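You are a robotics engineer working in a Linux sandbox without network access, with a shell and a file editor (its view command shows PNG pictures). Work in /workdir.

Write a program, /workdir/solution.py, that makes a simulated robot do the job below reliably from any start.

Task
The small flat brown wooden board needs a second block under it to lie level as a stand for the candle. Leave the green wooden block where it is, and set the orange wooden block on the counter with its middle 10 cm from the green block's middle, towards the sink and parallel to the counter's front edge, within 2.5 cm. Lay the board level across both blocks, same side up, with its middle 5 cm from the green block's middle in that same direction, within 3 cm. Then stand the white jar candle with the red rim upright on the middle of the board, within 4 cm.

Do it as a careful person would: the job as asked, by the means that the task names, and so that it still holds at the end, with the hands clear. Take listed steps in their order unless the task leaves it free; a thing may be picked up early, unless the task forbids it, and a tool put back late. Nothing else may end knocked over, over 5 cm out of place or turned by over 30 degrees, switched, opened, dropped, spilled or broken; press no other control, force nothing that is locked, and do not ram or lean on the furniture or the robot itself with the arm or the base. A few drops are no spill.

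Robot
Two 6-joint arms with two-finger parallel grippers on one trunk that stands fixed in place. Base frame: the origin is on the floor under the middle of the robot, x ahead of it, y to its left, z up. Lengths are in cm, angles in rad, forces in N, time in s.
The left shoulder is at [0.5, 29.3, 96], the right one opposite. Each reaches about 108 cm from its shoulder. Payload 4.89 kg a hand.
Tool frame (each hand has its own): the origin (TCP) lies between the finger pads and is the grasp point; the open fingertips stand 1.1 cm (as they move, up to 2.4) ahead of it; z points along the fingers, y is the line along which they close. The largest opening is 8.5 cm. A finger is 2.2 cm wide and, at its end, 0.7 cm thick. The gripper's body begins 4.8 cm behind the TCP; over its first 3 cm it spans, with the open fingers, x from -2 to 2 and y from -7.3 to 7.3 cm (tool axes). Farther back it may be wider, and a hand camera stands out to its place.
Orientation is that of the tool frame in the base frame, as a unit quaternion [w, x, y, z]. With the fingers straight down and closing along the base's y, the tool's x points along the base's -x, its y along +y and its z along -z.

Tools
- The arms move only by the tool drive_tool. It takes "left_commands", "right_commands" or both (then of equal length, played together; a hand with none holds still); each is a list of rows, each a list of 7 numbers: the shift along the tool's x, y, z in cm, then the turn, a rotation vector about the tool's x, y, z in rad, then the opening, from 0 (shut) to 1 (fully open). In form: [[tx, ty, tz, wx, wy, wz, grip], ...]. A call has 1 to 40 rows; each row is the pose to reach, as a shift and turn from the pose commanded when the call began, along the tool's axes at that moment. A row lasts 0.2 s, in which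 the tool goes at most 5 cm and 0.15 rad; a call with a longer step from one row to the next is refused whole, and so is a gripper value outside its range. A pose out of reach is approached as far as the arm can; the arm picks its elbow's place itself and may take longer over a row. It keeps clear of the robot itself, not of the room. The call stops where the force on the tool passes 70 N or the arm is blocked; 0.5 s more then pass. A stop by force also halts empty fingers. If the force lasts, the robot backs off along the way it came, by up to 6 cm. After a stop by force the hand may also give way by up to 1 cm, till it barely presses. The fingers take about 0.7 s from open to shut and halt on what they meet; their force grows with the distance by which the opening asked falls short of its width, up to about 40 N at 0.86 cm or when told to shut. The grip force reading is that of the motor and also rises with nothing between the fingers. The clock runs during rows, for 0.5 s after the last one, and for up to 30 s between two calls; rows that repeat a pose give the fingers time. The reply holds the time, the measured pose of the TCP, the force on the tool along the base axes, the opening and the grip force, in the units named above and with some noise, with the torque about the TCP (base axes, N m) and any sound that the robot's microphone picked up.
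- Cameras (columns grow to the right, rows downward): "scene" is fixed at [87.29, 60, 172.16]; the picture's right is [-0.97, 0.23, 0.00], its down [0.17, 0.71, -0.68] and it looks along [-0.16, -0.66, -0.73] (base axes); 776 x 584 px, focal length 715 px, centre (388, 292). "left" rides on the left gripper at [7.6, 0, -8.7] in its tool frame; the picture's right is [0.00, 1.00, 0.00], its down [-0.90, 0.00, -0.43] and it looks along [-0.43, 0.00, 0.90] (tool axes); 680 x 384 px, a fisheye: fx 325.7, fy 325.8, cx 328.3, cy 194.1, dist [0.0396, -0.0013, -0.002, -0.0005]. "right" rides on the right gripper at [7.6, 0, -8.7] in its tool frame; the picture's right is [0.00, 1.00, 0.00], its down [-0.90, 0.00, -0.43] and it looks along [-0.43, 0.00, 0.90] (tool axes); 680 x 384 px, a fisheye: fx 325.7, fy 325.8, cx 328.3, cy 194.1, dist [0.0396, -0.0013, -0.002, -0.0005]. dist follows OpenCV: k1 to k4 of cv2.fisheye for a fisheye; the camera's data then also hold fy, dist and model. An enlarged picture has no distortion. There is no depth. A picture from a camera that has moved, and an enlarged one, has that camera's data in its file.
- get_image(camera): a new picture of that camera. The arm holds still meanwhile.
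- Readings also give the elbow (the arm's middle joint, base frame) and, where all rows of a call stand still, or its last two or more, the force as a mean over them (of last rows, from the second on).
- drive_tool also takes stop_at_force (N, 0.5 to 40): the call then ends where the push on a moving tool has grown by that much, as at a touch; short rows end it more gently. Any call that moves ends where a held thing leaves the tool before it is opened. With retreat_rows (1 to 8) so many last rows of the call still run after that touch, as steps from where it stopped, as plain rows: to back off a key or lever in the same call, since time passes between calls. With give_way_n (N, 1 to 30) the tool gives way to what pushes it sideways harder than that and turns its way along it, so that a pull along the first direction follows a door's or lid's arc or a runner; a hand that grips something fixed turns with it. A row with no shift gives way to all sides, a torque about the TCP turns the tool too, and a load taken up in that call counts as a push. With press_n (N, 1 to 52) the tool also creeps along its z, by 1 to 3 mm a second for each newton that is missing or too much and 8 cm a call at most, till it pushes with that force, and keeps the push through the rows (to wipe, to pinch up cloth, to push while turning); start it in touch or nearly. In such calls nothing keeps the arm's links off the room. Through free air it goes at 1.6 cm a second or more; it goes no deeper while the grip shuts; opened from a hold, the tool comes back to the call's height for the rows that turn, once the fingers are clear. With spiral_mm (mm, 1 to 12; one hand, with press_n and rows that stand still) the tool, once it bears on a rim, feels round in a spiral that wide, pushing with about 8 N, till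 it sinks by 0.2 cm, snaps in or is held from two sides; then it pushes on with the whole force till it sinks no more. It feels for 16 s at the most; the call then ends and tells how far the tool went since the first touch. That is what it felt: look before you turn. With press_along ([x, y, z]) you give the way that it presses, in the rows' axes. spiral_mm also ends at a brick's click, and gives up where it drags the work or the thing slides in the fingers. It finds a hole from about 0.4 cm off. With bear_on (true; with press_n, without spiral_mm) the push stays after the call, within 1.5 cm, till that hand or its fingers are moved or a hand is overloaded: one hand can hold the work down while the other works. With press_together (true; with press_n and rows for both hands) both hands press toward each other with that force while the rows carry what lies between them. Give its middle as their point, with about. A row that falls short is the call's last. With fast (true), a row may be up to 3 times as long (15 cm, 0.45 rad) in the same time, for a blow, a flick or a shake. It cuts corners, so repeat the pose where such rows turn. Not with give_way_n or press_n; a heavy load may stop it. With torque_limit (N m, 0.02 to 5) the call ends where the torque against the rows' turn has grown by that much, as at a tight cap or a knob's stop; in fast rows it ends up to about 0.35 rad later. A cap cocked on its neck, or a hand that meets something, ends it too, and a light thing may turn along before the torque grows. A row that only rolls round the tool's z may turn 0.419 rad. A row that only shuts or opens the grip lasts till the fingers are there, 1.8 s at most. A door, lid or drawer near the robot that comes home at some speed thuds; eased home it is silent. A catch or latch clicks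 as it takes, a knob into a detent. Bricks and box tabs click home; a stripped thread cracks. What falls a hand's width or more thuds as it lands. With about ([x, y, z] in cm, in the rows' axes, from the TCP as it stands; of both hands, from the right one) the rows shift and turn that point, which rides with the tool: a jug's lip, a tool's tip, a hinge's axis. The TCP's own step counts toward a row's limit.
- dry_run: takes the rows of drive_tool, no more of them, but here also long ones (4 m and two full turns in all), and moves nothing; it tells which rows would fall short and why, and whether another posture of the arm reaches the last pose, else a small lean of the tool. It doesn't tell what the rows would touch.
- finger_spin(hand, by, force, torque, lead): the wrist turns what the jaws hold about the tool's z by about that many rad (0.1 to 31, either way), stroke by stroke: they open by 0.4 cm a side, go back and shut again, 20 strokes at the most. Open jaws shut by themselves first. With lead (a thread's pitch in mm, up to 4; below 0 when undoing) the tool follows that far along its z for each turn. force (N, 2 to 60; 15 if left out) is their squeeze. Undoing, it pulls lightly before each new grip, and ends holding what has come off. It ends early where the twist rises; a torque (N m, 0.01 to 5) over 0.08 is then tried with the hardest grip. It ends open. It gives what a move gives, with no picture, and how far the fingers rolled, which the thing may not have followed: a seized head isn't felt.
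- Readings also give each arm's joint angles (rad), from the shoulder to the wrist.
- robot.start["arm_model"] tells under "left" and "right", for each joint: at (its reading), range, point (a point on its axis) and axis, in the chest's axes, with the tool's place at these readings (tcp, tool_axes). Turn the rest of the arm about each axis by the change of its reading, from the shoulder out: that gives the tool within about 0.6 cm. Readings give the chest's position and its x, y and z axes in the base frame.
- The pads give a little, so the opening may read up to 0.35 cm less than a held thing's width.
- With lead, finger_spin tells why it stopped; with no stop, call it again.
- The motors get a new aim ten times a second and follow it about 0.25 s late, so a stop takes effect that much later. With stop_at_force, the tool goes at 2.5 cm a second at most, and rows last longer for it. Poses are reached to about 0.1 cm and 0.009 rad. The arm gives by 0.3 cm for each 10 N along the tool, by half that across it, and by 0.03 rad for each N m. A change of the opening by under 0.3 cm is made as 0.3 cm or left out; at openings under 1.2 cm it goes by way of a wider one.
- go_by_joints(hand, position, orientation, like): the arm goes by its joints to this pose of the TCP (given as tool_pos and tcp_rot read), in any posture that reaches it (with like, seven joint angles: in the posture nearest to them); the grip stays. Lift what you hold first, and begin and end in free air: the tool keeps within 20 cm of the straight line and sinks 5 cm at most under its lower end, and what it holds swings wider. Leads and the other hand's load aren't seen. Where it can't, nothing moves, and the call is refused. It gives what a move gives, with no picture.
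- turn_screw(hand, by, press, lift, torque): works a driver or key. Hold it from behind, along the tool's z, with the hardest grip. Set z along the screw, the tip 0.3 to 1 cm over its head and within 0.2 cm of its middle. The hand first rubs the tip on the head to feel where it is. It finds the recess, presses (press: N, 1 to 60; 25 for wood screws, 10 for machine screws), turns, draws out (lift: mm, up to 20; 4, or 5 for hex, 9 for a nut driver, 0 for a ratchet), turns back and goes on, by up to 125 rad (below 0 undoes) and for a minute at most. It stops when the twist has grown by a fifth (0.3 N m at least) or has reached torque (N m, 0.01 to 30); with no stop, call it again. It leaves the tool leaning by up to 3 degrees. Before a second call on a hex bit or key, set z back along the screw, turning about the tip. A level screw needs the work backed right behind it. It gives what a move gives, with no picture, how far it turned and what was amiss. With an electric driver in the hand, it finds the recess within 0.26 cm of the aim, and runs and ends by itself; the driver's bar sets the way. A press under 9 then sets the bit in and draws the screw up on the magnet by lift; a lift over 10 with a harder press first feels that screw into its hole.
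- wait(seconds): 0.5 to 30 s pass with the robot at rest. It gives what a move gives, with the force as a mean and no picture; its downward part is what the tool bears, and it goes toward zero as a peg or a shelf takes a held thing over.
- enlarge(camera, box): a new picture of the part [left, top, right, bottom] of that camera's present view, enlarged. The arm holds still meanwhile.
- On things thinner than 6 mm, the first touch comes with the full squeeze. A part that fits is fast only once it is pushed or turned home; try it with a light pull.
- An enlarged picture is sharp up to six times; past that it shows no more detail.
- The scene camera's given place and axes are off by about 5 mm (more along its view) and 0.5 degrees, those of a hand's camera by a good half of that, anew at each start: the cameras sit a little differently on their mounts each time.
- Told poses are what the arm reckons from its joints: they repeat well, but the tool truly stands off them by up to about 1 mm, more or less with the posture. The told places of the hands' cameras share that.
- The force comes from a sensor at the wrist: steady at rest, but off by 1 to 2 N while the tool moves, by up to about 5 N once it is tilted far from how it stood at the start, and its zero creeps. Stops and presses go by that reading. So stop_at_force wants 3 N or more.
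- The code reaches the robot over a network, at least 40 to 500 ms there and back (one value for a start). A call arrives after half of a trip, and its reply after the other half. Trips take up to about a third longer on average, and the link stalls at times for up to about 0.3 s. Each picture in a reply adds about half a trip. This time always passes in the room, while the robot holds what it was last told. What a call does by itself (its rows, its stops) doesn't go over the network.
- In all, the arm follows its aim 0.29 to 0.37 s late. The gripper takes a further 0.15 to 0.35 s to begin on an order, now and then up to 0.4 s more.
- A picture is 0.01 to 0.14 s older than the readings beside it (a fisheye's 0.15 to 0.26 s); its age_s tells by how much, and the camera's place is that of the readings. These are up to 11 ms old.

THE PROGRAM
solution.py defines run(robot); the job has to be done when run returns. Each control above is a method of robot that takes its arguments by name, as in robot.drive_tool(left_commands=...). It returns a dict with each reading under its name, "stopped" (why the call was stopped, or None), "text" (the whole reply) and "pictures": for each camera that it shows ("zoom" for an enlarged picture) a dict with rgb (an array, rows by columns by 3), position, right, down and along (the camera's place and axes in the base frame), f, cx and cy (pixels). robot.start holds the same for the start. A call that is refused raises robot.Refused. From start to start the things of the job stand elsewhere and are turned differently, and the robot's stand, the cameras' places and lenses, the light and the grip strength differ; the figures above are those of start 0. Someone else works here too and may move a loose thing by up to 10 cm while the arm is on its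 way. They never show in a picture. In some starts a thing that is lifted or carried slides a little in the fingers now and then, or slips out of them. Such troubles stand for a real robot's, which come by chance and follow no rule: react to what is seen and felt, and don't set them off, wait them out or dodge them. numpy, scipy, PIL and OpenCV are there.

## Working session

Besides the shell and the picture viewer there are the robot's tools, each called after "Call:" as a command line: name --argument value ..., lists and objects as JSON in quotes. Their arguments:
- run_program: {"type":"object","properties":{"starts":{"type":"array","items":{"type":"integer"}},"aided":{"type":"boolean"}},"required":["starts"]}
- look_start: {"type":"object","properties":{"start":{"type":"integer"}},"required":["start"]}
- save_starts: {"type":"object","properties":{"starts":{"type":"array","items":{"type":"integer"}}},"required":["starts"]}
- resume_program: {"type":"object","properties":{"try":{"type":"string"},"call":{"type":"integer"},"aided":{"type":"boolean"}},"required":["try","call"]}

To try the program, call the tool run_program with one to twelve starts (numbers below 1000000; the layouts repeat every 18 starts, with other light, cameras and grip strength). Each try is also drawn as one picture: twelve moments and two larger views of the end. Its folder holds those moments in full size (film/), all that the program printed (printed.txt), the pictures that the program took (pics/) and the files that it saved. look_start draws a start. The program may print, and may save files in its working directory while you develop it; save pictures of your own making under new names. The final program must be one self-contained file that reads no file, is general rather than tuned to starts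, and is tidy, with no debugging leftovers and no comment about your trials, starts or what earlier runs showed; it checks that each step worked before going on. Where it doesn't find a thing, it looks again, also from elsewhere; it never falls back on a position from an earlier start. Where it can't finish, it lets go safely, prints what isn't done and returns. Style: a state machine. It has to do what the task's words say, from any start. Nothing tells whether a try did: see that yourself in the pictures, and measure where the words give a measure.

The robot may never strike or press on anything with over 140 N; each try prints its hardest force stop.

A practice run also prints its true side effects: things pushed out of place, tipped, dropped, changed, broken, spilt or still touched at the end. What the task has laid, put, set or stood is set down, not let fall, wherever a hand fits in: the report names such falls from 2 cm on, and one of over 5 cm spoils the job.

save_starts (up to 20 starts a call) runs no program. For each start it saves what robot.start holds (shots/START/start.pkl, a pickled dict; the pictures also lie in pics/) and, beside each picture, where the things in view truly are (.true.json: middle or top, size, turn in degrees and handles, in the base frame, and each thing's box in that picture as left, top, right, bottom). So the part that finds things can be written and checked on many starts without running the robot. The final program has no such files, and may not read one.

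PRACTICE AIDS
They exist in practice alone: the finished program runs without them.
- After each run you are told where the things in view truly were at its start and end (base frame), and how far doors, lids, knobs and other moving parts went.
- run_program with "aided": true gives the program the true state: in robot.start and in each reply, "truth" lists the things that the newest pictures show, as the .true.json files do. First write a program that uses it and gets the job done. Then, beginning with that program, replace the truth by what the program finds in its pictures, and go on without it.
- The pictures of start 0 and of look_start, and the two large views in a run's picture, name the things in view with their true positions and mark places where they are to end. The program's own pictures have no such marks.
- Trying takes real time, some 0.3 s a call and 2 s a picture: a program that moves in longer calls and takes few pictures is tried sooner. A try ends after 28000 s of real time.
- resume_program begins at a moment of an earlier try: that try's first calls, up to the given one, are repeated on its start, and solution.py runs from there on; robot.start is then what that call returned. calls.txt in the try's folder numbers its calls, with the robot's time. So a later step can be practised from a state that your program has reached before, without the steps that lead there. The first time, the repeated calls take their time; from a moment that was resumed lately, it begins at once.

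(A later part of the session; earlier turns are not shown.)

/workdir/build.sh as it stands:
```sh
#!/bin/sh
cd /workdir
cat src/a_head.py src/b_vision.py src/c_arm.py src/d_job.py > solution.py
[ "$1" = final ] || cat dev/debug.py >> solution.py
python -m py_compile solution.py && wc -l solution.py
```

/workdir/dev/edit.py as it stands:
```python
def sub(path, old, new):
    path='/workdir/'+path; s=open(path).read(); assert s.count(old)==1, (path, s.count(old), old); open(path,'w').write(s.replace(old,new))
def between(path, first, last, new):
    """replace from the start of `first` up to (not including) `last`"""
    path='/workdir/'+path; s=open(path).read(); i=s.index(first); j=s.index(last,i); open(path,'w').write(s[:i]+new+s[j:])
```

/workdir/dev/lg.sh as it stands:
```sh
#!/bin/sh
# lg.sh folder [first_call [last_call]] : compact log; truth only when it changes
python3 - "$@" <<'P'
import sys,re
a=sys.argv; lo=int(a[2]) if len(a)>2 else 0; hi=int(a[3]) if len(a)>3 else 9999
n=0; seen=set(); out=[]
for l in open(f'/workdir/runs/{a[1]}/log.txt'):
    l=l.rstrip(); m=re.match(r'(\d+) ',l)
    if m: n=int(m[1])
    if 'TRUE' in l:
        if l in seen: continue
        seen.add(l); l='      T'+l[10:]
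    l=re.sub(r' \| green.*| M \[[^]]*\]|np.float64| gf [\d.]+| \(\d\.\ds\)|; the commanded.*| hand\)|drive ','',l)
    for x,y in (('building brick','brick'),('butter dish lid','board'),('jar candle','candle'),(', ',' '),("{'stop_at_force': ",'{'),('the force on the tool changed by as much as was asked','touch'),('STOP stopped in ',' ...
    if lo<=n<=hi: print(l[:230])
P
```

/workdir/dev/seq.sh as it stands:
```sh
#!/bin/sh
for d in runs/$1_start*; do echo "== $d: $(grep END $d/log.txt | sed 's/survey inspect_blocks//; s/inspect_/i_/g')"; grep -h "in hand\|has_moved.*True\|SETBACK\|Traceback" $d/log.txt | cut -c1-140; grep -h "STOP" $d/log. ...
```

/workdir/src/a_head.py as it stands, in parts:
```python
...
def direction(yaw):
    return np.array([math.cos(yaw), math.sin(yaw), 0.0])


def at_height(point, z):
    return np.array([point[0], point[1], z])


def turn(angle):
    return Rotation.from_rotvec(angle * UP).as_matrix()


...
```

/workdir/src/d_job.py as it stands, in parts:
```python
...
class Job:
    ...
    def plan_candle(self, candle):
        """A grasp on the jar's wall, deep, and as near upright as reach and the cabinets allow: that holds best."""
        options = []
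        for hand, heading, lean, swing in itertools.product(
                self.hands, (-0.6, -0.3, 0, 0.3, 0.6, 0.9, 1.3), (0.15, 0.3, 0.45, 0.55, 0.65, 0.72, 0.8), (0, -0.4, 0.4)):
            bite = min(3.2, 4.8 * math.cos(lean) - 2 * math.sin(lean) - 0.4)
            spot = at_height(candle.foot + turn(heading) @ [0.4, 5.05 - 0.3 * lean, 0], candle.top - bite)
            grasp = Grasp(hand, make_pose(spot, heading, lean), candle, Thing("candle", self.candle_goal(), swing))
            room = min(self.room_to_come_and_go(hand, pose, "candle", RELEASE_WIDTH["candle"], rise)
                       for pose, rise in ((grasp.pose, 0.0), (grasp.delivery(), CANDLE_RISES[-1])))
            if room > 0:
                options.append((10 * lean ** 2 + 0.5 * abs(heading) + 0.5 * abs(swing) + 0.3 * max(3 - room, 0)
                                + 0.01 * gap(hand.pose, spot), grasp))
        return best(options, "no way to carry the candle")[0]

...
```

```bash
cd /workdir && dev/seq.sh 016 | grep -v "in hand"; cat > dev/tgrip.py <<'E'
import glob,re,sys,numpy as np,math
num=lambda s:np.array([float(x) for x in s.split(',')])
for f in sorted(sum([glob.glob(f'/workdir/runs/{r}_*/log.txt') for r in sys.argv[1:]],[])):
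    st='';out=[];P=[];C=None
    for l in open(f):
        if l.startswith('STATE'):
            st=l.split()[1]
            if st=='bring_candle': tcp=P[-1]; d=P[-1]-hover; h=math.atan2(d[1],d[0]); lean=math.atan2(np.hypot(*d[:2]),-d[2]); est=num(re.search(r'candle \[(.*?)\]',l)[1]); before=C; want=1
        m=re.search(r' p \[(.*?)\]',l)
        if m:
            P.append(num(m[1]))
            if st=='take_candle' and 'stop_at' in l: hover=P[-2]
            if st=='stand_candle' and 'stop_at' in l: down=P[-1]; want=2; dl=None
            elif st=='stand_candle' and want==2: back=P[-1]
        m=re.search(r'TRUE jar candle \[(.*?)\]',l)
        if m:
            C=num(m[1])
            rot=lambda v,h:np.array([v[0]*math.cos(h)+v[1]*math.sin(h),-v[0]*math.sin(h)+v[1]*math.cos(h)]).round(2)
            if st=='bring_candle' and want==1: want=0; out.append(f'h {h:.2f} lean {lean:.2f} vision {(est-before)[:2].round(1)} gripped {rot(C-tcp,h)}')
            if st=='inspect_candle' and out and want==2: want=0; d=down-back; out.append(f'set {rot(C-down,math.atan2(d[1],d[0]))}')
    print(f.split('/')[-2],*out)
E
python dev/tgrip.py 015 016
```

```text
== runs/016_start0: END 270.6 103  take_block set_block i_blocks i_board draw_board i_board draw_board nudge_board i_board draw_board i_board take_board lay_board i_board i_candle take_candle bring_candle stand_candle i_candle
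   has_moved board True
== runs/016_start13: END 220.8 87  take_block set_block i_blocks i_board draw_board i_board take_board lay_board i_board i_candle take_candle bring_candle stand_candle i_candle
== runs/016_start15: END 199.6 86  take_block set_block i_blocks i_board draw_board i_board take_board lay_board i_board i_candle take_candle bring_candle stand_candle i_candle
== runs/016_start17: END 218.5 95  take_block set_block i_blocks i_board draw_board i_board draw_board i_board take_board lay_board i_board i_candle take_candle bring_candle stand_candle i_candle
   has_moved board True
== runs/016_start2: END 265.0 109  take_block set_block i_blocks take_block push_block i_blocks take_block push_block i_blocks i_board draw_board i_board take_board lay_board i_board i_candle take_candle bring_candle stand_candle i_candle
   has_moved orange True
== runs/016_start5: END 219.2 95  take_block set_block i_blocks i_board draw_board i_board draw_board i_board take_board lay_board i_board i_candle take_candle bring_candle stand_candle i_candle
   has_moved board True
== runs/016_start6: END 240.6 98  take_block set_block i_blocks i_board draw_board i_board take_board lay_board i_board i_candle take_candle bring_candle i_candle take_candle bring_candle stand_candle i_candle
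== runs/016_start7: END 189.0 88  take_block set_block i_blocks i_board draw_board i_board take_board lay_board i_board i_candle take_candle bring_candle stand_candle i_candle
== runs/016_start9: END 224.1 95  take_block set_block i_blocks i_board draw_board i_board draw_board i_board take_board lay_board i_board i_candle take_candle bring_candle stand_candle i_candle
015_start1 h 0.26 lean 0.14 vision [ 0.3 -0.4] gripped [ 0.47 -4.99] set [ 0.03 -5.04]
015_start10 h -0.00 lean 0.30 vision [-0.1 -0.3] gripped [ 0.03 -5.07] set [ 0.01 -5.18]
015_start11 h -0.02 lean 0.16 vision [-0.2 -0.1] gripped [ 0.31 -5.01] set [ 0.26 -5.09]
015_start12 h 0.00 lean 0.16 vision [-0.2 -0. ] gripped [ 0.2  -5.04] set [ 0.04 -5.11]
015_start14 h 0.02 lean 0.46 vision [ 0.  -0.2] gripped [-0.67 -4.77] set [-0.5 -4.9]
015_start16 h 0.60 lean 0.15 vision [-0.2  0. ] gripped [ 0.33 -5.09] set [ 0.29 -5.05]
015_start3 h 0.67 lean 0.17 vision [ 0.1 -0.2] gripped [-0.12 -5.02] set [ 0.31 -5.19]
015_start4 h 0.67 lean 0.14 vision [-0.   0.1] gripped [-0.07 -5.09] set [ 0.05 -5.15]
015_start8 h -0.14 lean 0.15 vision [ 0.5 -0.2] gripped [ 1.11 -5.02] h -0.10 lean 0.15 vision [0.8 0. ] gripped [ 0.77 -4.99] set [ 0.33 -5.17]
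016_start0 h 0.31 lean 0.30 vision [0.3 0.2] gripped [-0.02 -5.  ] set [-0.01 -5.09]
016_start13 h -0.03 lean 0.46 vision [ 0.6 -0.3] gripped [-0.4  -4.89] set [-0.65 -4.89]
016_start15 h 0.01 lean 0.31 vision [ 0.3 -0.4] gripped [-0.   -5.02] set [ 0.08 -5.09]
016_start17 h 0.85 lean 0.28 vision [-0.1 -0.3] gripped [ 0.32 -4.97] set [ 0.03 -5.12]
016_start2 h 0.28 lean 0.72 vision [0.5 0.4] gripped [-0.24 -4.75] set [ 0.7  -4.73]
016_start5 h 0.02 lean 0.16 vision [ 0.1 -0.1] gripped [ 0.17 -5.08] set [ 0.2  -5.15]
016_start6 h -0.03 lean 0.54 vision [-0.1  0. ] gripped [-0.17 -4.7 ] h 0.50 lean 0.15 vision [-0.1  0.1] gripped [ 0.64 -5.02] set [ 0.22 -5.07]
016_start7 h -0.02 lean 0.16 vision [-0.1 -0. ] gripped [ 0.29 -5.11] set [ 0.3  -5.18]
016_start9 h 1.30 lean 0.15 vision [ 0.6 -0. ] gripped [ 0.15 -5.06] set [-0.01 -5.18]
```

```bash
cd /workdir && grep -n "STATE draw_board\|STATE take_board" runs/016_start9/log.txt | cut -c1-30; dev/lg.sh 016_start9 30 52 | grep -v "route\|look" | cut -c1-140; echo; dev/lg.sh 016_start2 25 42 | grep -v "route" | cut -c1-140; echo; dev/lg.sh 016_start6 72 82 | grep -v "route\|look" | cut -c1-140
```

```text
104:STATE draw_board | green [
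134:STATE draw_board | green [
162:STATE take_board | green [
30 t 55.8 left 26  p [91.57 28.55 105.57] F [-0.6 0.3 -0.6] w 8.5
31 t 55.8 image left eye [95.8 30.9 116.1]
STATE draw_board
32 t 57.8 left 2  p [91.56 28.56 105.59] F [-0.4 0.6 -0.3] w 4.72
33 t 65.7 left 35  p [103.49 31.07 99.4] F [0.5 0.6 -0.4] w 4.72
34 t 65.7 image left eye [92.7 31.1 103.3]
   has_moved board False
35 t 69.1 left 14 {5} p [106.03 30.98 94.67] F [0.4 1.1 -0.1] w 4.72 STOP row 13 (left: touch
36 t 71.1 left 7  p [103.41 31.17 99.35] F [0.5 0.8 -0.6] w 4.72
STATE inspect_board
37 t 78.7 left 33  p [91.77 28.66 105.79] F [-0.3 0.1 -0.9] w 4.72
38 t 80.3 left 2  p [91.77 28.65 105.8] F [-0.3 0.1 -1.1] w 8.5
39 t 80.3 image left eye [96 31 116.3]
      T board [100 34.2 91.6] yaw 2 tilt 0
40 t 82 left 3  p [93.86 31.12 104.55] F [0.7 -0.1 -0.9] w 8.5
41 t 82 image left eye [96.2 32.4 115.8]
STATE draw_board
42 t 84.2 left 2  p [93.87 31.1 104.56] F [0.6 0 -0.8] w 4.72
43 t 92.8 left 38  p [106.41 34.96 98.5] F [1.2 0.7 -0.9] w 4.72
44 t 92.8 image left eye [95.1 34.8 100]
   has_moved board False
45 t 96.3 left 14 {5} p [110.56 35 93.72] F [-0.6 0.7 -0.1] w 4.72
46 t 96.3 image left eye [99.2 34.8 95.1]
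   has_moved board False
47 t 105.1 left 40 {12} p [90.83 34.66 93.7] F [4 0.1 2.4] w 4.72
48 t 111.4 left 28 {12} p [77.35 34.61 93.67] F [3.4 1.2 3] w 4.72
49 t 113.9 left 9  p [73.84 34.54 98.44] F [0.9 0.8 -0.8] w 4.72
STATE inspect_board
50 t 116.6 left 10  p [73.04 34.47 105.75] F [-0.9 -0.3 0.5] w 4.72
51 t 118.5 left 2  p [73.03 34.46 105.77] F [-1 -0.3 0.6] w 8.5
52 t 118.5 image left eye [68.4 34.4 116.2]
      T board [68.5 34 91.6] yaw 1 tilt 0
STATE take_board

25 t 51 right 2  p [94.14 -13.7 107.24] F [-0.6 0.8 0.8] w 8.52
26 t 51 image right eye [96.3 -12.4 118.4]
      T brick [90.4 -0.9 93] yaw -90 tilt 0
   look ('green',) -> green [100.34 -10.12 91] yaw -89 seen 1.00
27 t 53.2 right 5  p [86.23 -2.49 108.49] F [-0.5 0.5 0.8] w 8.52
28 t 53.2 image right eye [90.4 -0.2 118.9]
   look ('orange',) -> orange [90.75 -0.62 91] yaw -90 seen 0.99
STATE take_block
STATE push_block
29 t 55.8 right 2  p [86.23 -2.49 108.5] F [-0.2 0.6 0.9] w 4.73
30 t 62.9 right 31  p [82.74 -0.69 99.27] F [-0.4 0.3 0.7] w 4.73
31 t 62.9 image right eye [71.9 -0.7 103.1]
   has_moved orange False
32 t 66.1 right 12 {5} p [85.28 -0.55 94.55] F [-0.4 0.5 0.8] w 4.73
33 t 66.1 image right eye [74.4 -0.6 98.4]
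   has_moved orange True
34 t 68.3 right 7  p [82.67 -0.68 99.25] F [-0.2 0.5 0.2] w 4.73
STATE inspect_blocks
35 t 75.7 right 32  p [94.05 -13.72 107.29] F [-0.6 0.7 0.8] w 4.73
36 t 77.5 right 2  p [94.03 -13.71 107.31] F [-0.4 0.3 0.9] w 8.52
37 t 77.5 image right eye [96.2 -12.4 118.5]
   look ('green',) -> green [100.34 -10.12 91] yaw -89 seen 1.00
38 t 79.7 right 5  p [86.71 -2.9 108.48] F [-0.3 0.1 1] w 8.52
39 t 79.7 image right eye [90.9 -0.6 118.9]
   look ('orange',) -> orange [90.75 -0.67 91] yaw -90 seen 1.00
STATE take_block
STATE push_block
40 t 82.4 right 2  p [86.73 -2.93 108.47] F [-0.3 0.2 0.9] w 4.73
41 t 89.3 right 30  p [82.71 -0.66 99.27] F [0 0.4 0.7] w 4.73
   has_moved orange False
42 t 92.4 right 12 {5} p [85.3 -0.68 94.53] F [0 0.3 0.9] w 4.73
   has_moved orange False

72 t 171.2 image scene eye [45.6 68.7 165.5]
      T candle [91 -12.5 97.3] yaw -76 tilt 0
73 t 173.3 left 3  p [91.37 -7.84 102.25] F [-2 0.6 -4.3] w 1.04
74 t 176.3 left 10  p [80.4 4.43 102.57] F [-0.4 -1.2 4.6] w 0.76
75 t 177.7 left 9 {5} p [80.39 4.39 102.57] F [0.2 -0.3 1.1] w 0.76 STOP row 3 (left: touch
76 t 181.5 left 6  p [80.43 4.38 102.59] F [-0.9 1.4 1.1] w 4.16
77 t 184.2 left 9  p [76.5 4.47 108.89] F [-1.1 1 0.6] w 4.16
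STATE inspect_candle
78 t 190.7 left 28  p [77.71 3.56 116.91] F [-0.4 -0.1 -0.2] w 4.16
79 t 192.7 left 2  p [77.71 3.55 116.91] F [-0.5 0.1 0.4] w 8.52
80 t 192.7 image left eye [80.2 -0.6 127.4]
      T candle [80.8 -0.5 97.2] yaw -73 tilt 0
STATE take_candle
81 t 195.7 left 2  p [77.71 3.55 116.91] F [-0.2 0.1 0.1] w 4.2
82 t 200.1 left 18  p [77.24 3.35 107.75] F [0 0.2 0.8] w 4.2
```

```bash
cd /workdir && python - <<'E'
import sys; sys.path.insert(0,'dev')
from edit import *
D='src/d_job.py'
sub(D,"spot = at_height(candle.foot + turn(heading) @ [0.4, 5.05 - 0.3 * lean, 0], candle.top - bite)","spot = at_height(candle.foot + (5.15 - 0.5 * lean) * direction(heading + math.pi / 2), candle.top - bite)")
E
./build.sh; sed -i 's/grep -h "in hand\\|has_moved/grep -h "has_moved/' dev/seq.sh
cat > dev/seq.sh <<'E'
#!/bin/sh
for d in runs/$1_start*; do s=$(grep END $d/log.txt | sed 's/END [0-9.]* [0-9]* survey inspect_blocks//; s/inspect_/i_/g; s/take_block set_block i_blocks/B/g; s/i_board draw_board/D/g; s/i_board take_board lay_board/L/g; s/i_board i_candle take_candle bring_candle stand_candle i_candle/C/'); [ "$s" = " B D L C" ] && continue; echo "== $d: $s"; grep -h "has_moved.*True\|SETBACK\|Traceback" $d/log.txt | cut -c1-140; grep -h "STOP" $d/log.txt | grep -v "changed by as much" | cut -c1-200; done
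E
```

```text
1350 solution.py
```

Call:
run_program --starts '[108,109,110,111,112,113,114,115,116,117,118,119]' --aided true

```text
start 108: the program ran to its end; ended at 206 s after 85 calls; force stops 0; side effects: none; picture: runs/017_start108/film.png
truly, at the start (base frame, cm): building brick middle [74.5, -25.5, 93.0], turned -90.0 degrees; toaster counter top [91.0, -20.0, 91.0], turned -90.0 degrees; butter dish lid middle [90.9, 13.9, 91.6], turned 0.0 degrees; jar candle middle [89.7, -44.7, 97.2], turned -102.0 degrees
truly, at the end (base frame, cm): building brick middle [89.0, -3.4, 93.0], turned -90.0 degrees; toaster counter top [91.0, -20.0, 91.0], turned -90.0 degrees; butter dish lid middle [89.2, -8.1, 95.6], turned 0.0 degrees; jar candle middle [89.1, -7.9, 102.5], turned -102.0 degrees
truly, parts that move: toaster browning dial turns from 0 (shut) to 250 (open) degrees: 100 at the start, 100 to 100 on the way, 100 at the end; toaster lever slides from 0 (shut) to 76 (open) mm: -0 at the start, -0 to -0 on the way, -0 at the end; utensil drawer slides from 0 (shut) to 450 (open) mm: 0 at the start, 0 to 0 on the way, 0 at the end; cutlery drawer slides from 0 (shut) to 450 (open) mm: 0 at the start, 0 to 0 on the way, 0 at the end; toaster cancel button slides from 0 (shut) to 2 (open) mm: -0 at the start, -0 to -0 on the way, -0 at the end; sink tap turns from 0 (shut) to 70 (open) degrees: 0 at the start, 0 to 0 on the way, 0 at the end
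The job is done.

start 109: the program ran to its end; ended at 189 s after 87 calls; force stops 0; side effects: none; picture: runs/017_start109/film.png
truly, at the start (base frame, cm): building brick middle [68.0, -5.2, 93.0], turned -90.0 degrees; toaster counter top [86.0, -20.0, 91.0], turned -90.0 degrees; butter dish lid middle [76.1, 24.2, 91.6], turned 0.0 degrees; jar candle middle [78.8, -36.3, 97.2], turned 161.0 degrees; building brick middle [78.4, -8.1, 93.0], turned -90.0 degrees
truly, at the end (base frame, cm): building brick middle [78.3, 2.0, 93.0], turned -90.0 degrees; toaster counter top [86.0, -20.0, 91.0], turned -90.0 degrees; butter dish lid middle [78.0, -3.2, 95.6], turned 0.0 degrees; jar candle middle [78.8, -3.4, 102.5], turned 165.0 degrees
truly, parts that move: toaster cancel button slides from 0 (shut) to 2 (open) mm: -0 at the start, -0 to -0 on the way, -0 at the end; toaster browning dial turns from 0 (shut) to 250 (open) degrees: 100 at the start, 100 to 100 on the way, 100 at the end; toaster lever slides from 0 (shut) to 76 (open) mm: -0 at the start, -0 to -0 on the way, -0 at the end; cutlery drawer slides from 0 (shut) to 450 (open) mm: 0 at the start, 0 to 0 on the way, 0 at the end; utensil drawer slides from 0 (shut) to 450 (open) mm: 0 at the start, 0 to 0 on the way, 0 at the end; sink tap turns from 0 (shut) to 70 (open) degrees: 0 at the start, 0 to 0 on the way, 0 at the end; tap spout turns from -75 (shut) to 60 (open) degrees: -42 at the start, -42 to -42 on the way, -42 at the end
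The job is done.

start 110: the program ran to its end; ended at 296 s after 125 calls; force stops 0; side effects: none; picture: runs/017_start110/film.png
truly, at the start (base frame, cm): building brick middle [79.3, -37.1, 93.0], turned -90.0 degrees; toaster counter top [86.0, -20.0, 91.0], turned -90.0 degrees; butter dish lid middle [74.4, 25.3, 91.6], turned 0.0 degrees; jar candle middle [89.7, -23.3, 97.2], turned 162.0 degrees
truly, at the end (base frame, cm): building brick middle [100.2, -0.5, 93.0], turned -90.0 degrees; toaster counter top [86.0, -20.0, 91.0], turned -90.0 degrees; butter dish lid middle [99.5, -5.5, 95.6], turned -5.0 degrees; jar candle middle [100.2, -5.6, 102.5], turned -141.0 degrees
truly, parts that move: toaster lever slides from 0 (shut) to 76 (open) mm: -0 at the start, -0 to -0 on the way, -0 at the end; toaster browning dial turns from 0 (shut) to 250 (open) degrees: 100 at the start, 100 to 100 on the way, 100 at the end; cutlery drawer slides from 0 (shut) to 450 (open) mm: 0 at the start, 0 to 0 on the way, 0 at the end; utensil drawer slides from 0 (shut) to 450 (open) mm: 0 at the start, 0 to 0 on the way, 0 at the end; toaster cancel button slides from 0 (shut) to 2 (open) mm: -0 at the start, -0 to -0 on the way, -0 at the end; sink tap turns from 0 (shut) to 70 (open) degrees: 0 at the start, 0 to 0 on the way, 0 at the end; tap spout turns from -75 (shut) to 60 (open) degrees: -42 at the start, -42 to -42 on the way, -42 at the end; sink lamp switch turns from -25 (shut) to 25 (open) degrees: 25 at the start, 25 to 25 on the way, 25 at the end
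The job is done.

start 111: the program ran to its end; ended at 253 s after 93 calls; force stops 0; side effects: none; picture: runs/017_start111/film.png
truly, at the start (base frame, cm): building brick middle [80.4, -11.4, 93.0], turned -90.0 degrees; toaster counter top [86.0, -15.0, 91.0], turned -90.0 degrees; butter dish lid middle [95.1, 19.2, 91.6], turned 0.0 degrees; jar candle middle [84.9, -31.8, 97.2], turned 23.0 degrees; building brick middle [76.3, 0.0, 93.0], turned -90.0 degrees
truly, at the end (base frame, cm): building brick middle [75.9, 9.7, 93.0], turned -90.0 degrees; toaster counter top [86.0, -15.0, 91.0], turned -90.0 degrees; butter dish lid middle [75.9, 5.6, 95.6], turned 0.0 degrees; jar candle middle [76.1, 5.6, 102.5], turned 28.0 degrees
truly, parts that move: toaster cancel button slides from 0 (shut) to 2 (open) mm: -0 at the start, -0 to -0 on the way, -0 at the end; toaster browning dial turns from 0 (shut) to 250 (open) degrees: 100 at the start, 100 to 100 on the way, 100 at the end; toaster lever slides from 0 (shut) to 76 (open) mm: -0 at the start, -0 to -0 on the way, -0 at the end; cutlery drawer slides from 0 (shut) to 450 (open) mm: 0 at the start, 0 to 0 on the way, 0 at the end; utensil drawer slides from 0 (shut) to 450 (open) mm: 0 at the start, 0 to 0 on the way, 0 at the end; sink tap turns from 0 (shut) to 70 (open) degrees: 0 at the start, 0 to 0 on the way, 0 at the end; tap spout turns from -75 (shut) to 60 (open) degrees: -42 at the start, -42 to -42 on the way, -42 at the end
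The job is done.

start 112: the program ran to its end; ended at 282 s after 106 calls; force stops 0; side effects: none; picture: runs/017_start112/film.png
truly, at the start (base frame, cm): building brick middle [66.5, -2.1, 93.0], turned -90.0 degrees; toaster counter top [86.0, -20.0, 91.0], turned -90.0 degrees; butter dish lid middle [94.1, 22.5, 91.6], turned 0.0 degrees; jar candle middle [74.7, -39.1, 97.2], turned -116.0 degrees
truly, at the end (base frame, cm): building brick middle [88.6, -12.8, 93.0], turned -90.0 degrees; toaster counter top [86.0, -20.0, 91.0], turned -90.0 degrees; butter dish lid middle [88.5, -17.3, 95.6], turned -6.0 degrees; jar candle middle [88.7, -17.4, 102.5], turned -107.0 degrees
truly, parts that move: toaster cancel button slides from 0 (shut) to 2 (open) mm: -0 at the start, -0 to -0 on the way, -0 at the end; toaster browning dial turns from 0 (shut) to 250 (open) degrees: 100 at the start, 100 to 100 on the way, 100 at the end; toaster lever slides from 0 (shut) to 76 (open) mm: -0 at the start, -0 to -0 on the way, -0 at the end; utensil drawer slides from 0 (shut) to 450 (open) mm: 0 at the start, 0 to 0 on the way, 0 at the end; cutlery drawer slides from 0 (shut) to 450 (open) mm: 0 at the start, 0 to 0 on the way, 0 at the end; sink tap turns from 0 (shut) to 70 (open) degrees: 0 at the start, 0 to 0 on the way, 0 at the end; tap spout turns from -75 (shut) to 60 (open) degrees: -42 at the start, -42 to -42 on the way, -42 at the end
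The job is done.

start 113: the program ran to its end; ended at 212 s after 87 calls; force stops 0; side effects: none; picture: runs/017_start113/film.png
truly, at the start (base frame, cm): building brick middle [72.7, 12.5, 93.0], turned -90.0 degrees; toaster counter top [86.0, -15.0, 91.0], turned -90.0 degrees; butter dish lid middle [80.8, 30.0, 91.6], turned 0.0 degrees; jar candle middle [75.0, -38.1, 97.2], turned -88.0 degrees
truly, at the end (base frame, cm): building brick middle [83.1, -2.1, 93.0], turned -90.0 degrees; toaster counter top [86.0, -15.0, 91.0], turned -90.0 degrees; butter dish lid middle [83.1, -7.0, 95.6], turned 0.0 degrees; jar candle middle [83.3, -7.1, 102.5], turned -88.0 degrees
truly, parts that move: toaster browning dial turns from 0 (shut) to 250 (open) degrees: 100 at the start, 100 to 100 on the way, 100 at the end; toaster lever slides from 0 (shut) to 76 (open) mm: -0 at the start, -0 to -0 on the way, -0 at the end; utensil drawer slides from 0 (shut) to 450 (open) mm: 0 at the start, 0 to 0 on the way, 0 at the end; cutlery drawer slides from 0 (shut) to 450 (open) mm: 0 at the start, 0 to 0 on the way, 0 at the end; toaster cancel button slides from 0 (shut) to 2 (open) mm: -0 at the start, -0 to -0 on the way, -0 at the end; sink tap turns from 0 (shut) to 70 (open) degrees: 0 at the start, 0 to 0 on the way, 0 at the end; tap spout turns from -75 (shut) to 60 (open) degrees: -42 at the start, -42 to -42 on the way, -42 at the end
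The job is done.

start 114: the program ran to its end; ended at 227 s after 92 calls; force stops 0; side effects: none; picture: runs/017_start114/film.png
truly, at the start (base frame, cm): building brick middle [73.4, -9.7, 93.0], turned -90.0 degrees; toaster counter top [86.0, -10.0, 91.0], turned -90.0 degrees; butter dish lid middle [97.8, 31.2, 91.6], turned 0.0 degrees; jar candle middle [91.1, -12.7, 97.2], turned -75.0 degrees; building brick middle [88.1, 8.3, 93.0], turned -90.0 degrees
truly, at the end (base frame, cm): building brick middle [88.3, 18.7, 93.0], turned -90.0 degrees; toaster counter top [86.0, -10.0, 91.0], turned -90.0 degrees; butter dish lid middle [88.1, 13.7, 95.6], turned 0.0 degrees; jar candle middle [88.0, 14.0, 102.5], turned -77.0 degrees
truly, parts that move: toaster browning dial turns from 0 (shut) to 250 (open) degrees: 100 at the start, 100 to 100 on the way, 100 at the end; cutlery drawer slides from 0 (shut) to 450 (open) mm: 0 at the start, 0 to 0 on the way, 0 at the end; toaster lever slides from 0 (shut) to 76 (open) mm: -0 at the start, -0 to -0 on the way, -0 at the end; utensil drawer slides from 0 (shut) to 450 (open) mm: 0 at the start, 0 to 0 on the way, 0 at the end; toaster cancel button slides from 0 (shut) to 2 (open) mm: -0 at the start, -0 to -0 on the way, -0 at the end; sink tap turns from 0 (shut) to 70 (open) degrees: 0 at the start, 0 to 0 on the way, 0 at the end; tap spout turns from -75 (shut) to 60 (open) degrees: -42 at the start, -42 to -42 on the way, -42 at the end; sink lamp switch turns from -25 (shut) to 25 (open) degrees: 25 at the start, 25 to 25 on the way, 25 at the end
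The job is done.

start 115: the program ran to its end; ended at 189 s after 88 calls; force stops 0; side effects: none; picture: runs/017_start115/film.png
truly, at the start (base frame, cm): building brick middle [71.0, -24.1, 93.0], turned -90.0 degrees; toaster counter top [81.0, -15.0, 91.0], turned -90.0 degrees; butter dish lid middle [83.4, 20.1, 91.6], turned 0.0 degrees; jar candle middle [69.7, -41.6, 97.2], turned 161.0 degrees; building brick middle [70.8, -3.0, 93.0], turned -90.0 degrees; honey bottle middle [82.0, -56.5, 100.5], turned -90.0 degrees
truly, at the end (base frame, cm): building brick middle [71.0, 6.7, 93.0], turned -90.0 degrees; toaster counter top [81.0, -15.0, 91.0], turned -90.0 degrees; butter dish lid middle [70.8, 2.4, 95.6], turned 0.0 degrees; jar candle middle [71.1, 2.4, 102.5], turned 162.0 degrees
truly, parts that move: toaster cancel button slides from 0 (shut) to 2 (open) mm: -0 at the start, -0 to -0 on the way, -0 at the end; toaster browning dial turns from 0 (shut) to 250 (open) degrees: 100 at the start, 100 to 100 on the way, 100 at the end; toaster lever slides from 0 (shut) to 76 (open) mm: -0 at the start, -0 to -0 on the way, -0 at the end; cutlery drawer slides from 0 (shut) to 450 (open) mm: 0 at the start, 0 to 0 on the way, 0 at the end; utensil drawer slides from 0 (shut) to 450 (open) mm: 0 at the start, 0 to 0 on the way, 0 at the end; sink tap turns from 0 (shut) to 70 (open) degrees: 0 at the start, 0 to 0 on the way, 0 at the end
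The job is done.

start 116: the program ran to its end; ended at 204 s after 84 calls; force stops 0; side effects: none; picture: runs/017_start116/film.png
truly, at the start (base frame, cm): building brick middle [92.9, -7.6, 93.0], turned -90.0 degrees; toaster counter top [86.0, -20.0, 91.0], turned -90.0 degrees; butter dish lid middle [81.3, 18.9, 91.6], turned 0.0 degrees; jar candle middle [74.8, -19.5, 97.2], turned -30.0 degrees; building brick middle [79.9, -5.0, 93.0], turned -90.0 degrees
truly, at the end (base frame, cm): building brick middle [79.7, 4.7, 93.0], turned -90.0 degrees; toaster counter top [86.0, -20.0, 91.0], turned -90.0 degrees; butter dish lid middle [79.7, 0.1, 95.6], turned 0.0 degrees; jar candle middle [79.8, 0.0, 102.5], turned -5.0 degrees
truly, parts that move: toaster browning dial turns from 0 (shut) to 250 (open) degrees: 100 at the start, 100 to 100 on the way, 100 at the end; toaster lever slides from 0 (shut) to 76 (open) mm: -0 at the start, -0 to -0 on the way, -0 at the end; cutlery drawer slides from 0 (shut) to 450 (open) mm: 0 at the start, 0 to 0 on the way, 0 at the end; toaster cancel button slides from 0 (shut) to 2 (open) mm: -0 at the start, -0 to -0 on the way, -0 at the end; utensil drawer slides from 0 (shut) to 450 (open) mm: 0 at the start, 0 to 0 on the way, 0 at the end; sink tap turns from 0 (shut) to 70 (open) degrees: 0 at the start, 0 to 0 on the way, 0 at the end; tap spout turns from -75 (shut) to 60 (open) degrees: -42 at the start, -42 to -42 on the way, -42 at the end
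The job is done.

start 117: the program ran to its end; ended at 208 s after 85 calls; force stops 0; side effects: none; picture: runs/017_start117/film.png
truly, at the start (base frame, cm): building brick middle [70.6, 7.0, 93.0], turned -90.0 degrees; toaster counter top [86.0, -10.0, 91.0], turned -90.0 degrees; butter dish lid middle [95.7, 30.7, 91.6], turned 0.0 degrees; jar candle middle [77.3, -24.1, 97.2], turned -41.0 degrees; building brick middle [83.7, -6.6, 93.0], turned -90.0 degrees
truly, at the end (base frame, cm): building brick middle [83.6, 3.2, 93.0], turned -90.0 degrees; toaster counter top [86.0, -10.0, 91.0], turned -90.0 degrees; butter dish lid middle [83.7, -1.3, 95.6], turned 0.0 degrees; jar candle middle [83.8, -1.1, 102.5], turned -36.0 degrees
truly, parts that move: toaster cancel button slides from 0 (shut) to 2 (open) mm: -0 at the start, -0 to -0 on the way, -0 at the end; toaster browning dial turns from 0 (shut) to 250 (open) degrees: 100 at the start, 100 to 100 on the way, 100 at the end; toaster lever slides from 0 (shut) to 76 (open) mm: -0 at the start, -0 to -0 on the way, -0 at the end; utensil drawer slides from 0 (shut) to 450 (open) mm: 0 at the start, 0 to 0 on the way, 0 at the end; cutlery drawer slides from 0 (shut) to 450 (open) mm: 0 at the start, 0 to 0 on the way, 0 at the end; tap spout turns from -75 (shut) to 60 (open) degrees: -42 at the start, -42 to -42 on the way, -42 at the end; sink tap turns from 0 (shut) to 70 (open) degrees: 0 at the start, 0 to 0 on the way, 0 at the end
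The job is done.

start 118: the program ran to its end; ended at 196 s after 84 calls; force stops 0; side effects: none; picture: runs/017_start118/film.png
truly, at the start (base frame, cm): building brick middle [65.8, -34.1, 93.0], turned -90.0 degrees; toaster counter top [81.0, -20.0, 91.0], turned -90.0 degrees; butter dish lid middle [79.0, 25.5, 91.6], turned 0.0 degrees; jar candle middle [82.2, -22.3, 97.2], turned -35.0 degrees
truly, at the end (base frame, cm): building brick middle [87.7, 1.4, 93.0], turned -91.0 degrees; toaster counter top [81.0, -20.0, 91.0], turned -90.0 degrees; butter dish lid middle [88.0, -3.6, 95.6], turned 0.0 degrees; jar candle middle [87.9, -3.7, 102.5], turned -12.0 degrees
truly, parts that move: toaster lever slides from 0 (shut) to 76 (open) mm: -0 at the start, -0 to -0 on the way, -0 at the end; toaster browning dial turns from 0 (shut) to 250 (open) degrees: 100 at the start, 100 to 100 on the way, 100 at the end; cutlery drawer slides from 0 (shut) to 450 (open) mm: 0 at the start, 0 to 0 on the way, 0 at the end; utensil drawer slides from 0 (shut) to 450 (open) mm: 0 at the start, 0 to 0 on the way, 0 at the end; toaster cancel button slides from 0 (shut) to 2 (open) mm: -0 at the start, -0 to -0 on the way, -0 at the end; sink tap turns from 0 (shut) to 70 (open) degrees: 0 at the start, 0 to 0 on the way, 0 at the end; tap spout turns from -75 (shut) to 60 (open) degrees: -42 at the start, -42 to -42 on the way, -42 at the end
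The job is done.

start 119: the program ran to its end; ended at 212 s after 95 calls; force stops 0; side effects: none; picture: runs/017_start119/film.png
truly, at the start (base frame, cm): building brick middle [90.8, -4.7, 93.0], turned -90.0 degrees; toaster counter top [81.0, -15.0, 91.0], turned -90.0 degrees; butter dish lid middle [75.4, 24.8, 91.6], turned 0.0 degrees; jar candle middle [67.4, -41.6, 97.2], turned 158.0 degrees; building brick middle [78.0, -16.6, 93.0], turned -90.0 degrees
truly, at the end (base frame, cm): building brick middle [78.1, -6.7, 93.0], turned -90.0 degrees; toaster counter top [81.0, -15.0, 91.0], turned -90.0 degrees; butter dish lid middle [78.0, -11.1, 95.6], turned 0.0 degrees; jar candle middle [78.3, -11.2, 102.5], turned 160.0 degrees
truly, parts that move: toaster cancel button slides from 0 (shut) to 2 (open) mm: -0 at the start, -0 to -0 on the way, -0 at the end; toaster browning dial turns from 0 (shut) to 250 (open) degrees: 100 at the start, 100 to 100 on the way, 100 at the end; toaster lever slides from 0 (shut) to 76 (open) mm: -0 at the start, -0 to -0 on the way, -0 at the end; utensil drawer slides from 0 (shut) to 450 (open) mm: 0 at the start, 0 to 0 on the way, 0 at the end; cutlery drawer slides from 0 (shut) to 450 (open) mm: 0 at the start, 0 to 0 on the way, 0 at the end; sink tap turns from 0 (shut) to 70 (open) degrees: 0 at the start, 0 to 0 on the way, 0 at the end; tap spout turns from -75 (shut) to 60 (open) degrees: -42 at the start, -42 to -42 on the way, -42 at the end
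The job is done.
```

```bash
cd /workdir && dev/seq.sh 017
```

```text
== runs/017_start110:  B take_block push_block i_blocks D D L i_board i_candle take_candle bring_candle i_candle take_candle bring_candle stand_candle i_candle
   has_moved board True
== runs/017_start111:  B D D L C
   has_moved board True
== runs/017_start112:  B D L i_board i_candle take_candle i_candle take_candle bring_candle i_candle take_candle bring_candle stand_candle i_candle
   has_moved candle True
== runs/017_start114:  B D L i_board i_candle take_candle i_candle take_candle bring_candle stand_candle i_candle
   has_moved candle True
== runs/017_start119:  B D D L C
```

View /workdir/runs/017_start110/film.png

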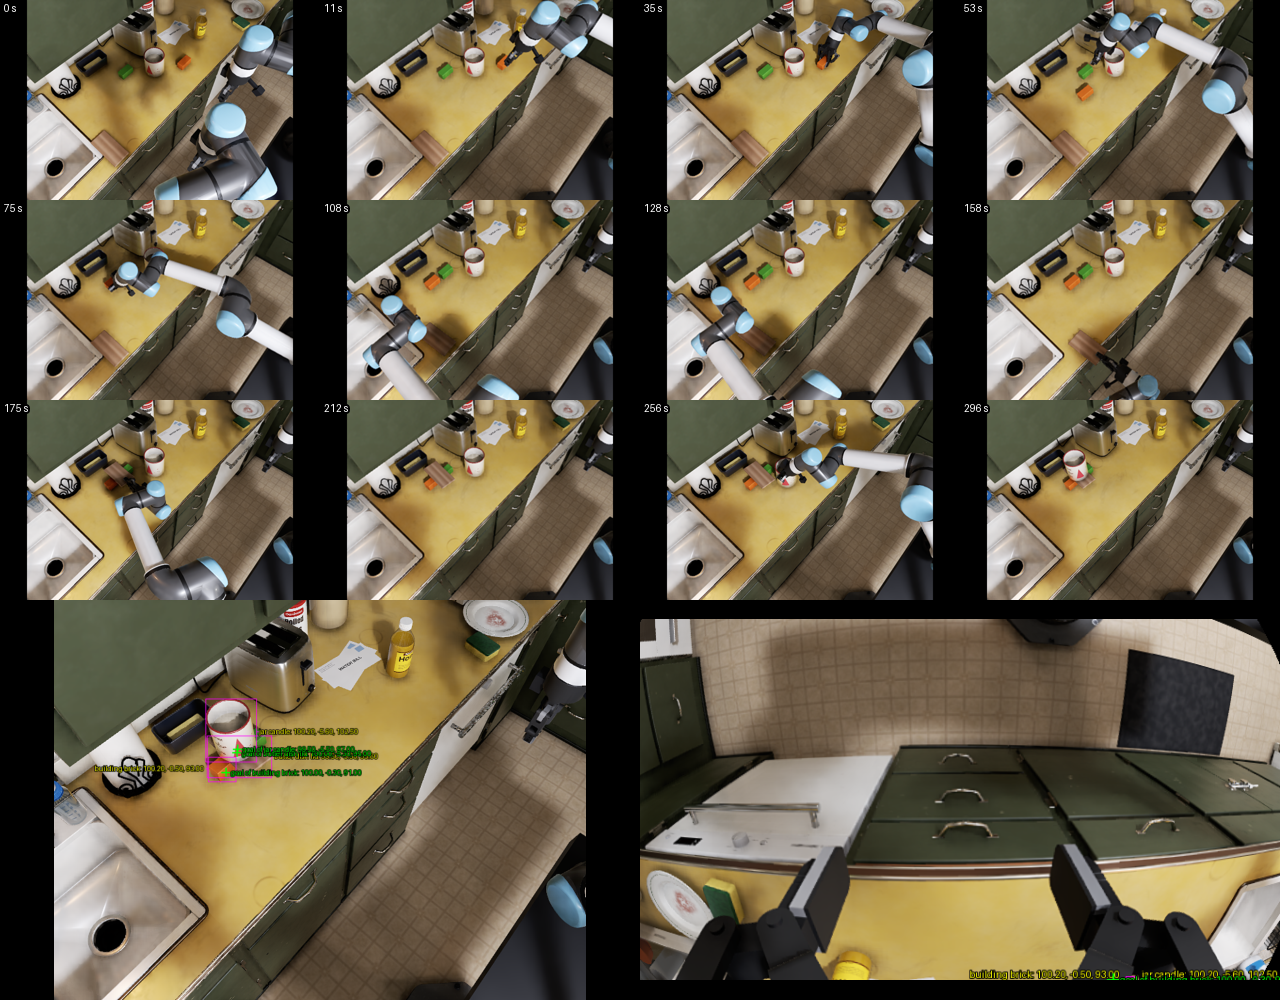

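```bash
cd /workdir && for s in 110 112; do awk '/STATE bring_candle/{f=1} f' runs/017_start$s/log.txt > /dev/null; n=$(awk '/^[0-9]+ /{n=$1} /STATE bring_candle/{print n; exit}' runs/017_start$s/log.txt); dev/lg.sh 017_start$s $((n-1)) 200 | grep -v "route\|look\|image\|has_moved" | cut -c1-110 | head -34; echo; done
```

```text
96 t 220.7 right 17 {5} p [88.43 -18.88 101.23] F [-1.4 -3 1.5] w 4.25
97 t 222.4 right 2  p [88.42 -18.88 101.33] F [0.5 -1.9 3.7] w 1.28
STATE bring_candle
      T candle [89.4 -23.6 97.3] yaw 158 tilt 0
99 t 224.2 right 3  p [88.47 -18.86 102.41] F [-2.1 -2.6 -4.9] w 0.85
100 t 226.2 right 5  p [84.92 -12.19 102.55] F [-0.4 -3.1 -4.7] w 0.85
101 t 227.8 right 8 {5} p [84.9 -12.17 102.05] F [-0.1 -2.1 -1.8] w 0.85 STOP row 5 (right: touch
102 t 230.5 right 6  p [84.93 -12.15 102.1] F [-1.2 -3 0.8] w 4.19
103 t 233.1 right 9  p [81.36 -15.15 107.95] F [0.4 -3.7 1.2] w 4.19
STATE inspect_candle
104 t 239.1 right 26  p [83.88 -13.55 116.92] F [-1.2 -1.7 -0.5] w 4.19
105 t 240.8 right 2  p [83.89 -13.53 116.99] F [-1.2 -0.5 0.6] w 8.48
      T candle [88.5 -14.9 97.2] yaw -166 tilt 0
STATE take_candle
107 t 243.3 right 2  p [83.89 -13.53 116.99] F [-1.2 -0.5 0.2] w 4.25
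108 t 249.9 right 29  p [82.99 -11.74 107.29] F [-1.4 -3.1 0.8] w 4.25
110 t 254.2 right 17 {5} p [87.31 -10.38 101.29] F [-1.1 -3 1.1] w 4.25
111 t 255.9 right 2  p [87.3 -10.37 101.28] F [-0.2 -2.2 3.6] w 1.37
STATE bring_candle
      T candle [88.1 -15 97.3] yaw -169 tilt 0
113 t 257.6 right 3  p [87.27 -10.39 102.68] F [-1.4 -2.1 -4.2] w 1.04
114 t 259.8 right 5  p [84.97 -12.22 102.68] F [0.1 -3.1 -5.1] w 1.04
115 t 261.9 right 8 {5} p [84.94 -12.18 101.46] F [0.4 -1.9 -1.7] w 1.04 STOP row 7 (right: touch
STATE stand_candle
116 t 263.8 right 6  p [85.04 -12.21 109.54] F [-0.8 -2.5 -5.1] w 1.04
117 t 266.6 right 9  p [97.15 -1.98 109.68] F [-0.8 -3.1 -4.2] w 1.04
118 t 269.8 right 14 {5} p [97.13 -1.96 106.68] F [-0.7 -2.4 -0.9] w 1.04 STOP row 13 (right: touch
119 t 273.1 right 6  p [97.12 -1.98 106.72] F [-0.6 -2.9 0.7] w 4.25
120 t 275.6 right 9  p [93.7 -4.89 112.65] F [-0.6 -2.3 0.8] w 4.25
STATE inspect_candle
121 t 283.7 right 36  p [88.75 -5.54 117.21] F [-1.7 -2.8 1.8] w 4.25
122 t 285.4 right 2  p [88.74 -5.54 117.22] F [-1.6 -2.8 1.6] w 8.48
      T board [99.5 -5.5 95.6] yaw -5 tilt 0
      T candle [100.2 -5.6 102.5] yaw -141 tilt 0

78 t 208.7 right 16 {5} p [76.61 -43.29 100.27] F [-0.4 0.4 0.2] w 4.22
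79 t 210.7 right 2  p [76.61 -43.31 100.28] F [0.4 -0.6 0.1] w 0.65
STATE bring_candle
      T candle [79.6 -47.4 97.3] yaw -112 tilt 0
81 t 213.2 right 3  p [76.59 -43.22 101.75] F [1.2 0.1 -0.3] w 0.61
82 t 216.4 right 10  p [77.69 -27.12 101.73] F [0.3 -1.5 0.5] w 0.61
83 t 217.9 right 8 {5} p [77.68 -27.13 101.73] F [1.5 -1.4 0.7] w 0.61 STOP row 3 (right: touch
84 t 221.5 right 6  p [77.67 -27.1 101.73] F [0.2 -0.5 0] w 4.22
85 t 224.4 right 9  p [76.81 -27.82 109.15] F [-0.4 0 -0.4] w 4.22
STATE inspect_candle
86 t 228 right 13  p [80.59 -26.56 116.91] F [-0.4 -0.6 0.5] w 4.22
87 t 230 right 2  p [80.59 -26.58 116.92] F [-0.1 -0.5 0.4] w 8.47
      T candle [80.8 -31.2 97.2] yaw -112 tilt 0
STATE take_candle
89 t 233.4 right 2  p [80.6 -26.58 116.92] F [-0.1 -0.5 0.4] w 4.26
90 t 237 right 13  p [77.22 -27.3 107.69] F [-0.1 0.1 0.1] w 4.26
92 t 241.9 right 16 {5} p [78.04 -26.67 100.28] F [-0.2 0 0.1] w 4.26
93 t 243.9 right 2  p [78.04 -26.67 100.29] F [-0.6 -0.3 0] w 0.68
STATE bring_candle
      T candle [81 -30.8 97.3] yaw -107 tilt 0
95 t 246.4 right 3  p [78.08 -26.69 101.77] F [0.1 -0.1 -6.4] w 0.68
96 t 248 right 2  p [77.67 -27.08 101.81] F [-0.3 0.1 -5.6] w 0.68
97 t 250.5 right 8 {5} p [77.64 -27.12 100.33] F [-0.4 -0.1 -4.9] w 0.68 STOP row 8 (right: touch
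STATE stand_candle
98 t 252.7 right 6  p [77.65 -27.09 109.04] F [-0.1 0 -6.2] w 0.68
99 t 255.6 right 9  p [85.64 -13.25 109.2] F [-0.5 0 -5.3] w 0.68
100 t 259.5 right 16 {5} p [85.69 -13.25 105.59] F [0.5 -0.6 -4.3] w 0.68 STOP row 15 (right: touch
101 t 263.1 right 6  p [85.68 -13.24 105.58] F [0 0.1 -0.2] w 4.26
102 t 266 right 9  p [84.74 -13.91 113.04] F [0 0.3 -0.3] w 4.26
STATE inspect_candle
103 t 271.9 right 24  p [82.39 -13.83 121.01] F [-0.6 -0.6 -1] w 4.26
104 t 274.1 right 2  p [82.39 -13.83 121] F [-0.7 -0.4 -0.9] w 8.51
      T candle [88.7 -17.4 102.5] yaw -107 tilt 0
106 t 281.3 right 27  p [40.01 -41.98 119.98] F [0.1 0.3 0.4] w 8.51
```

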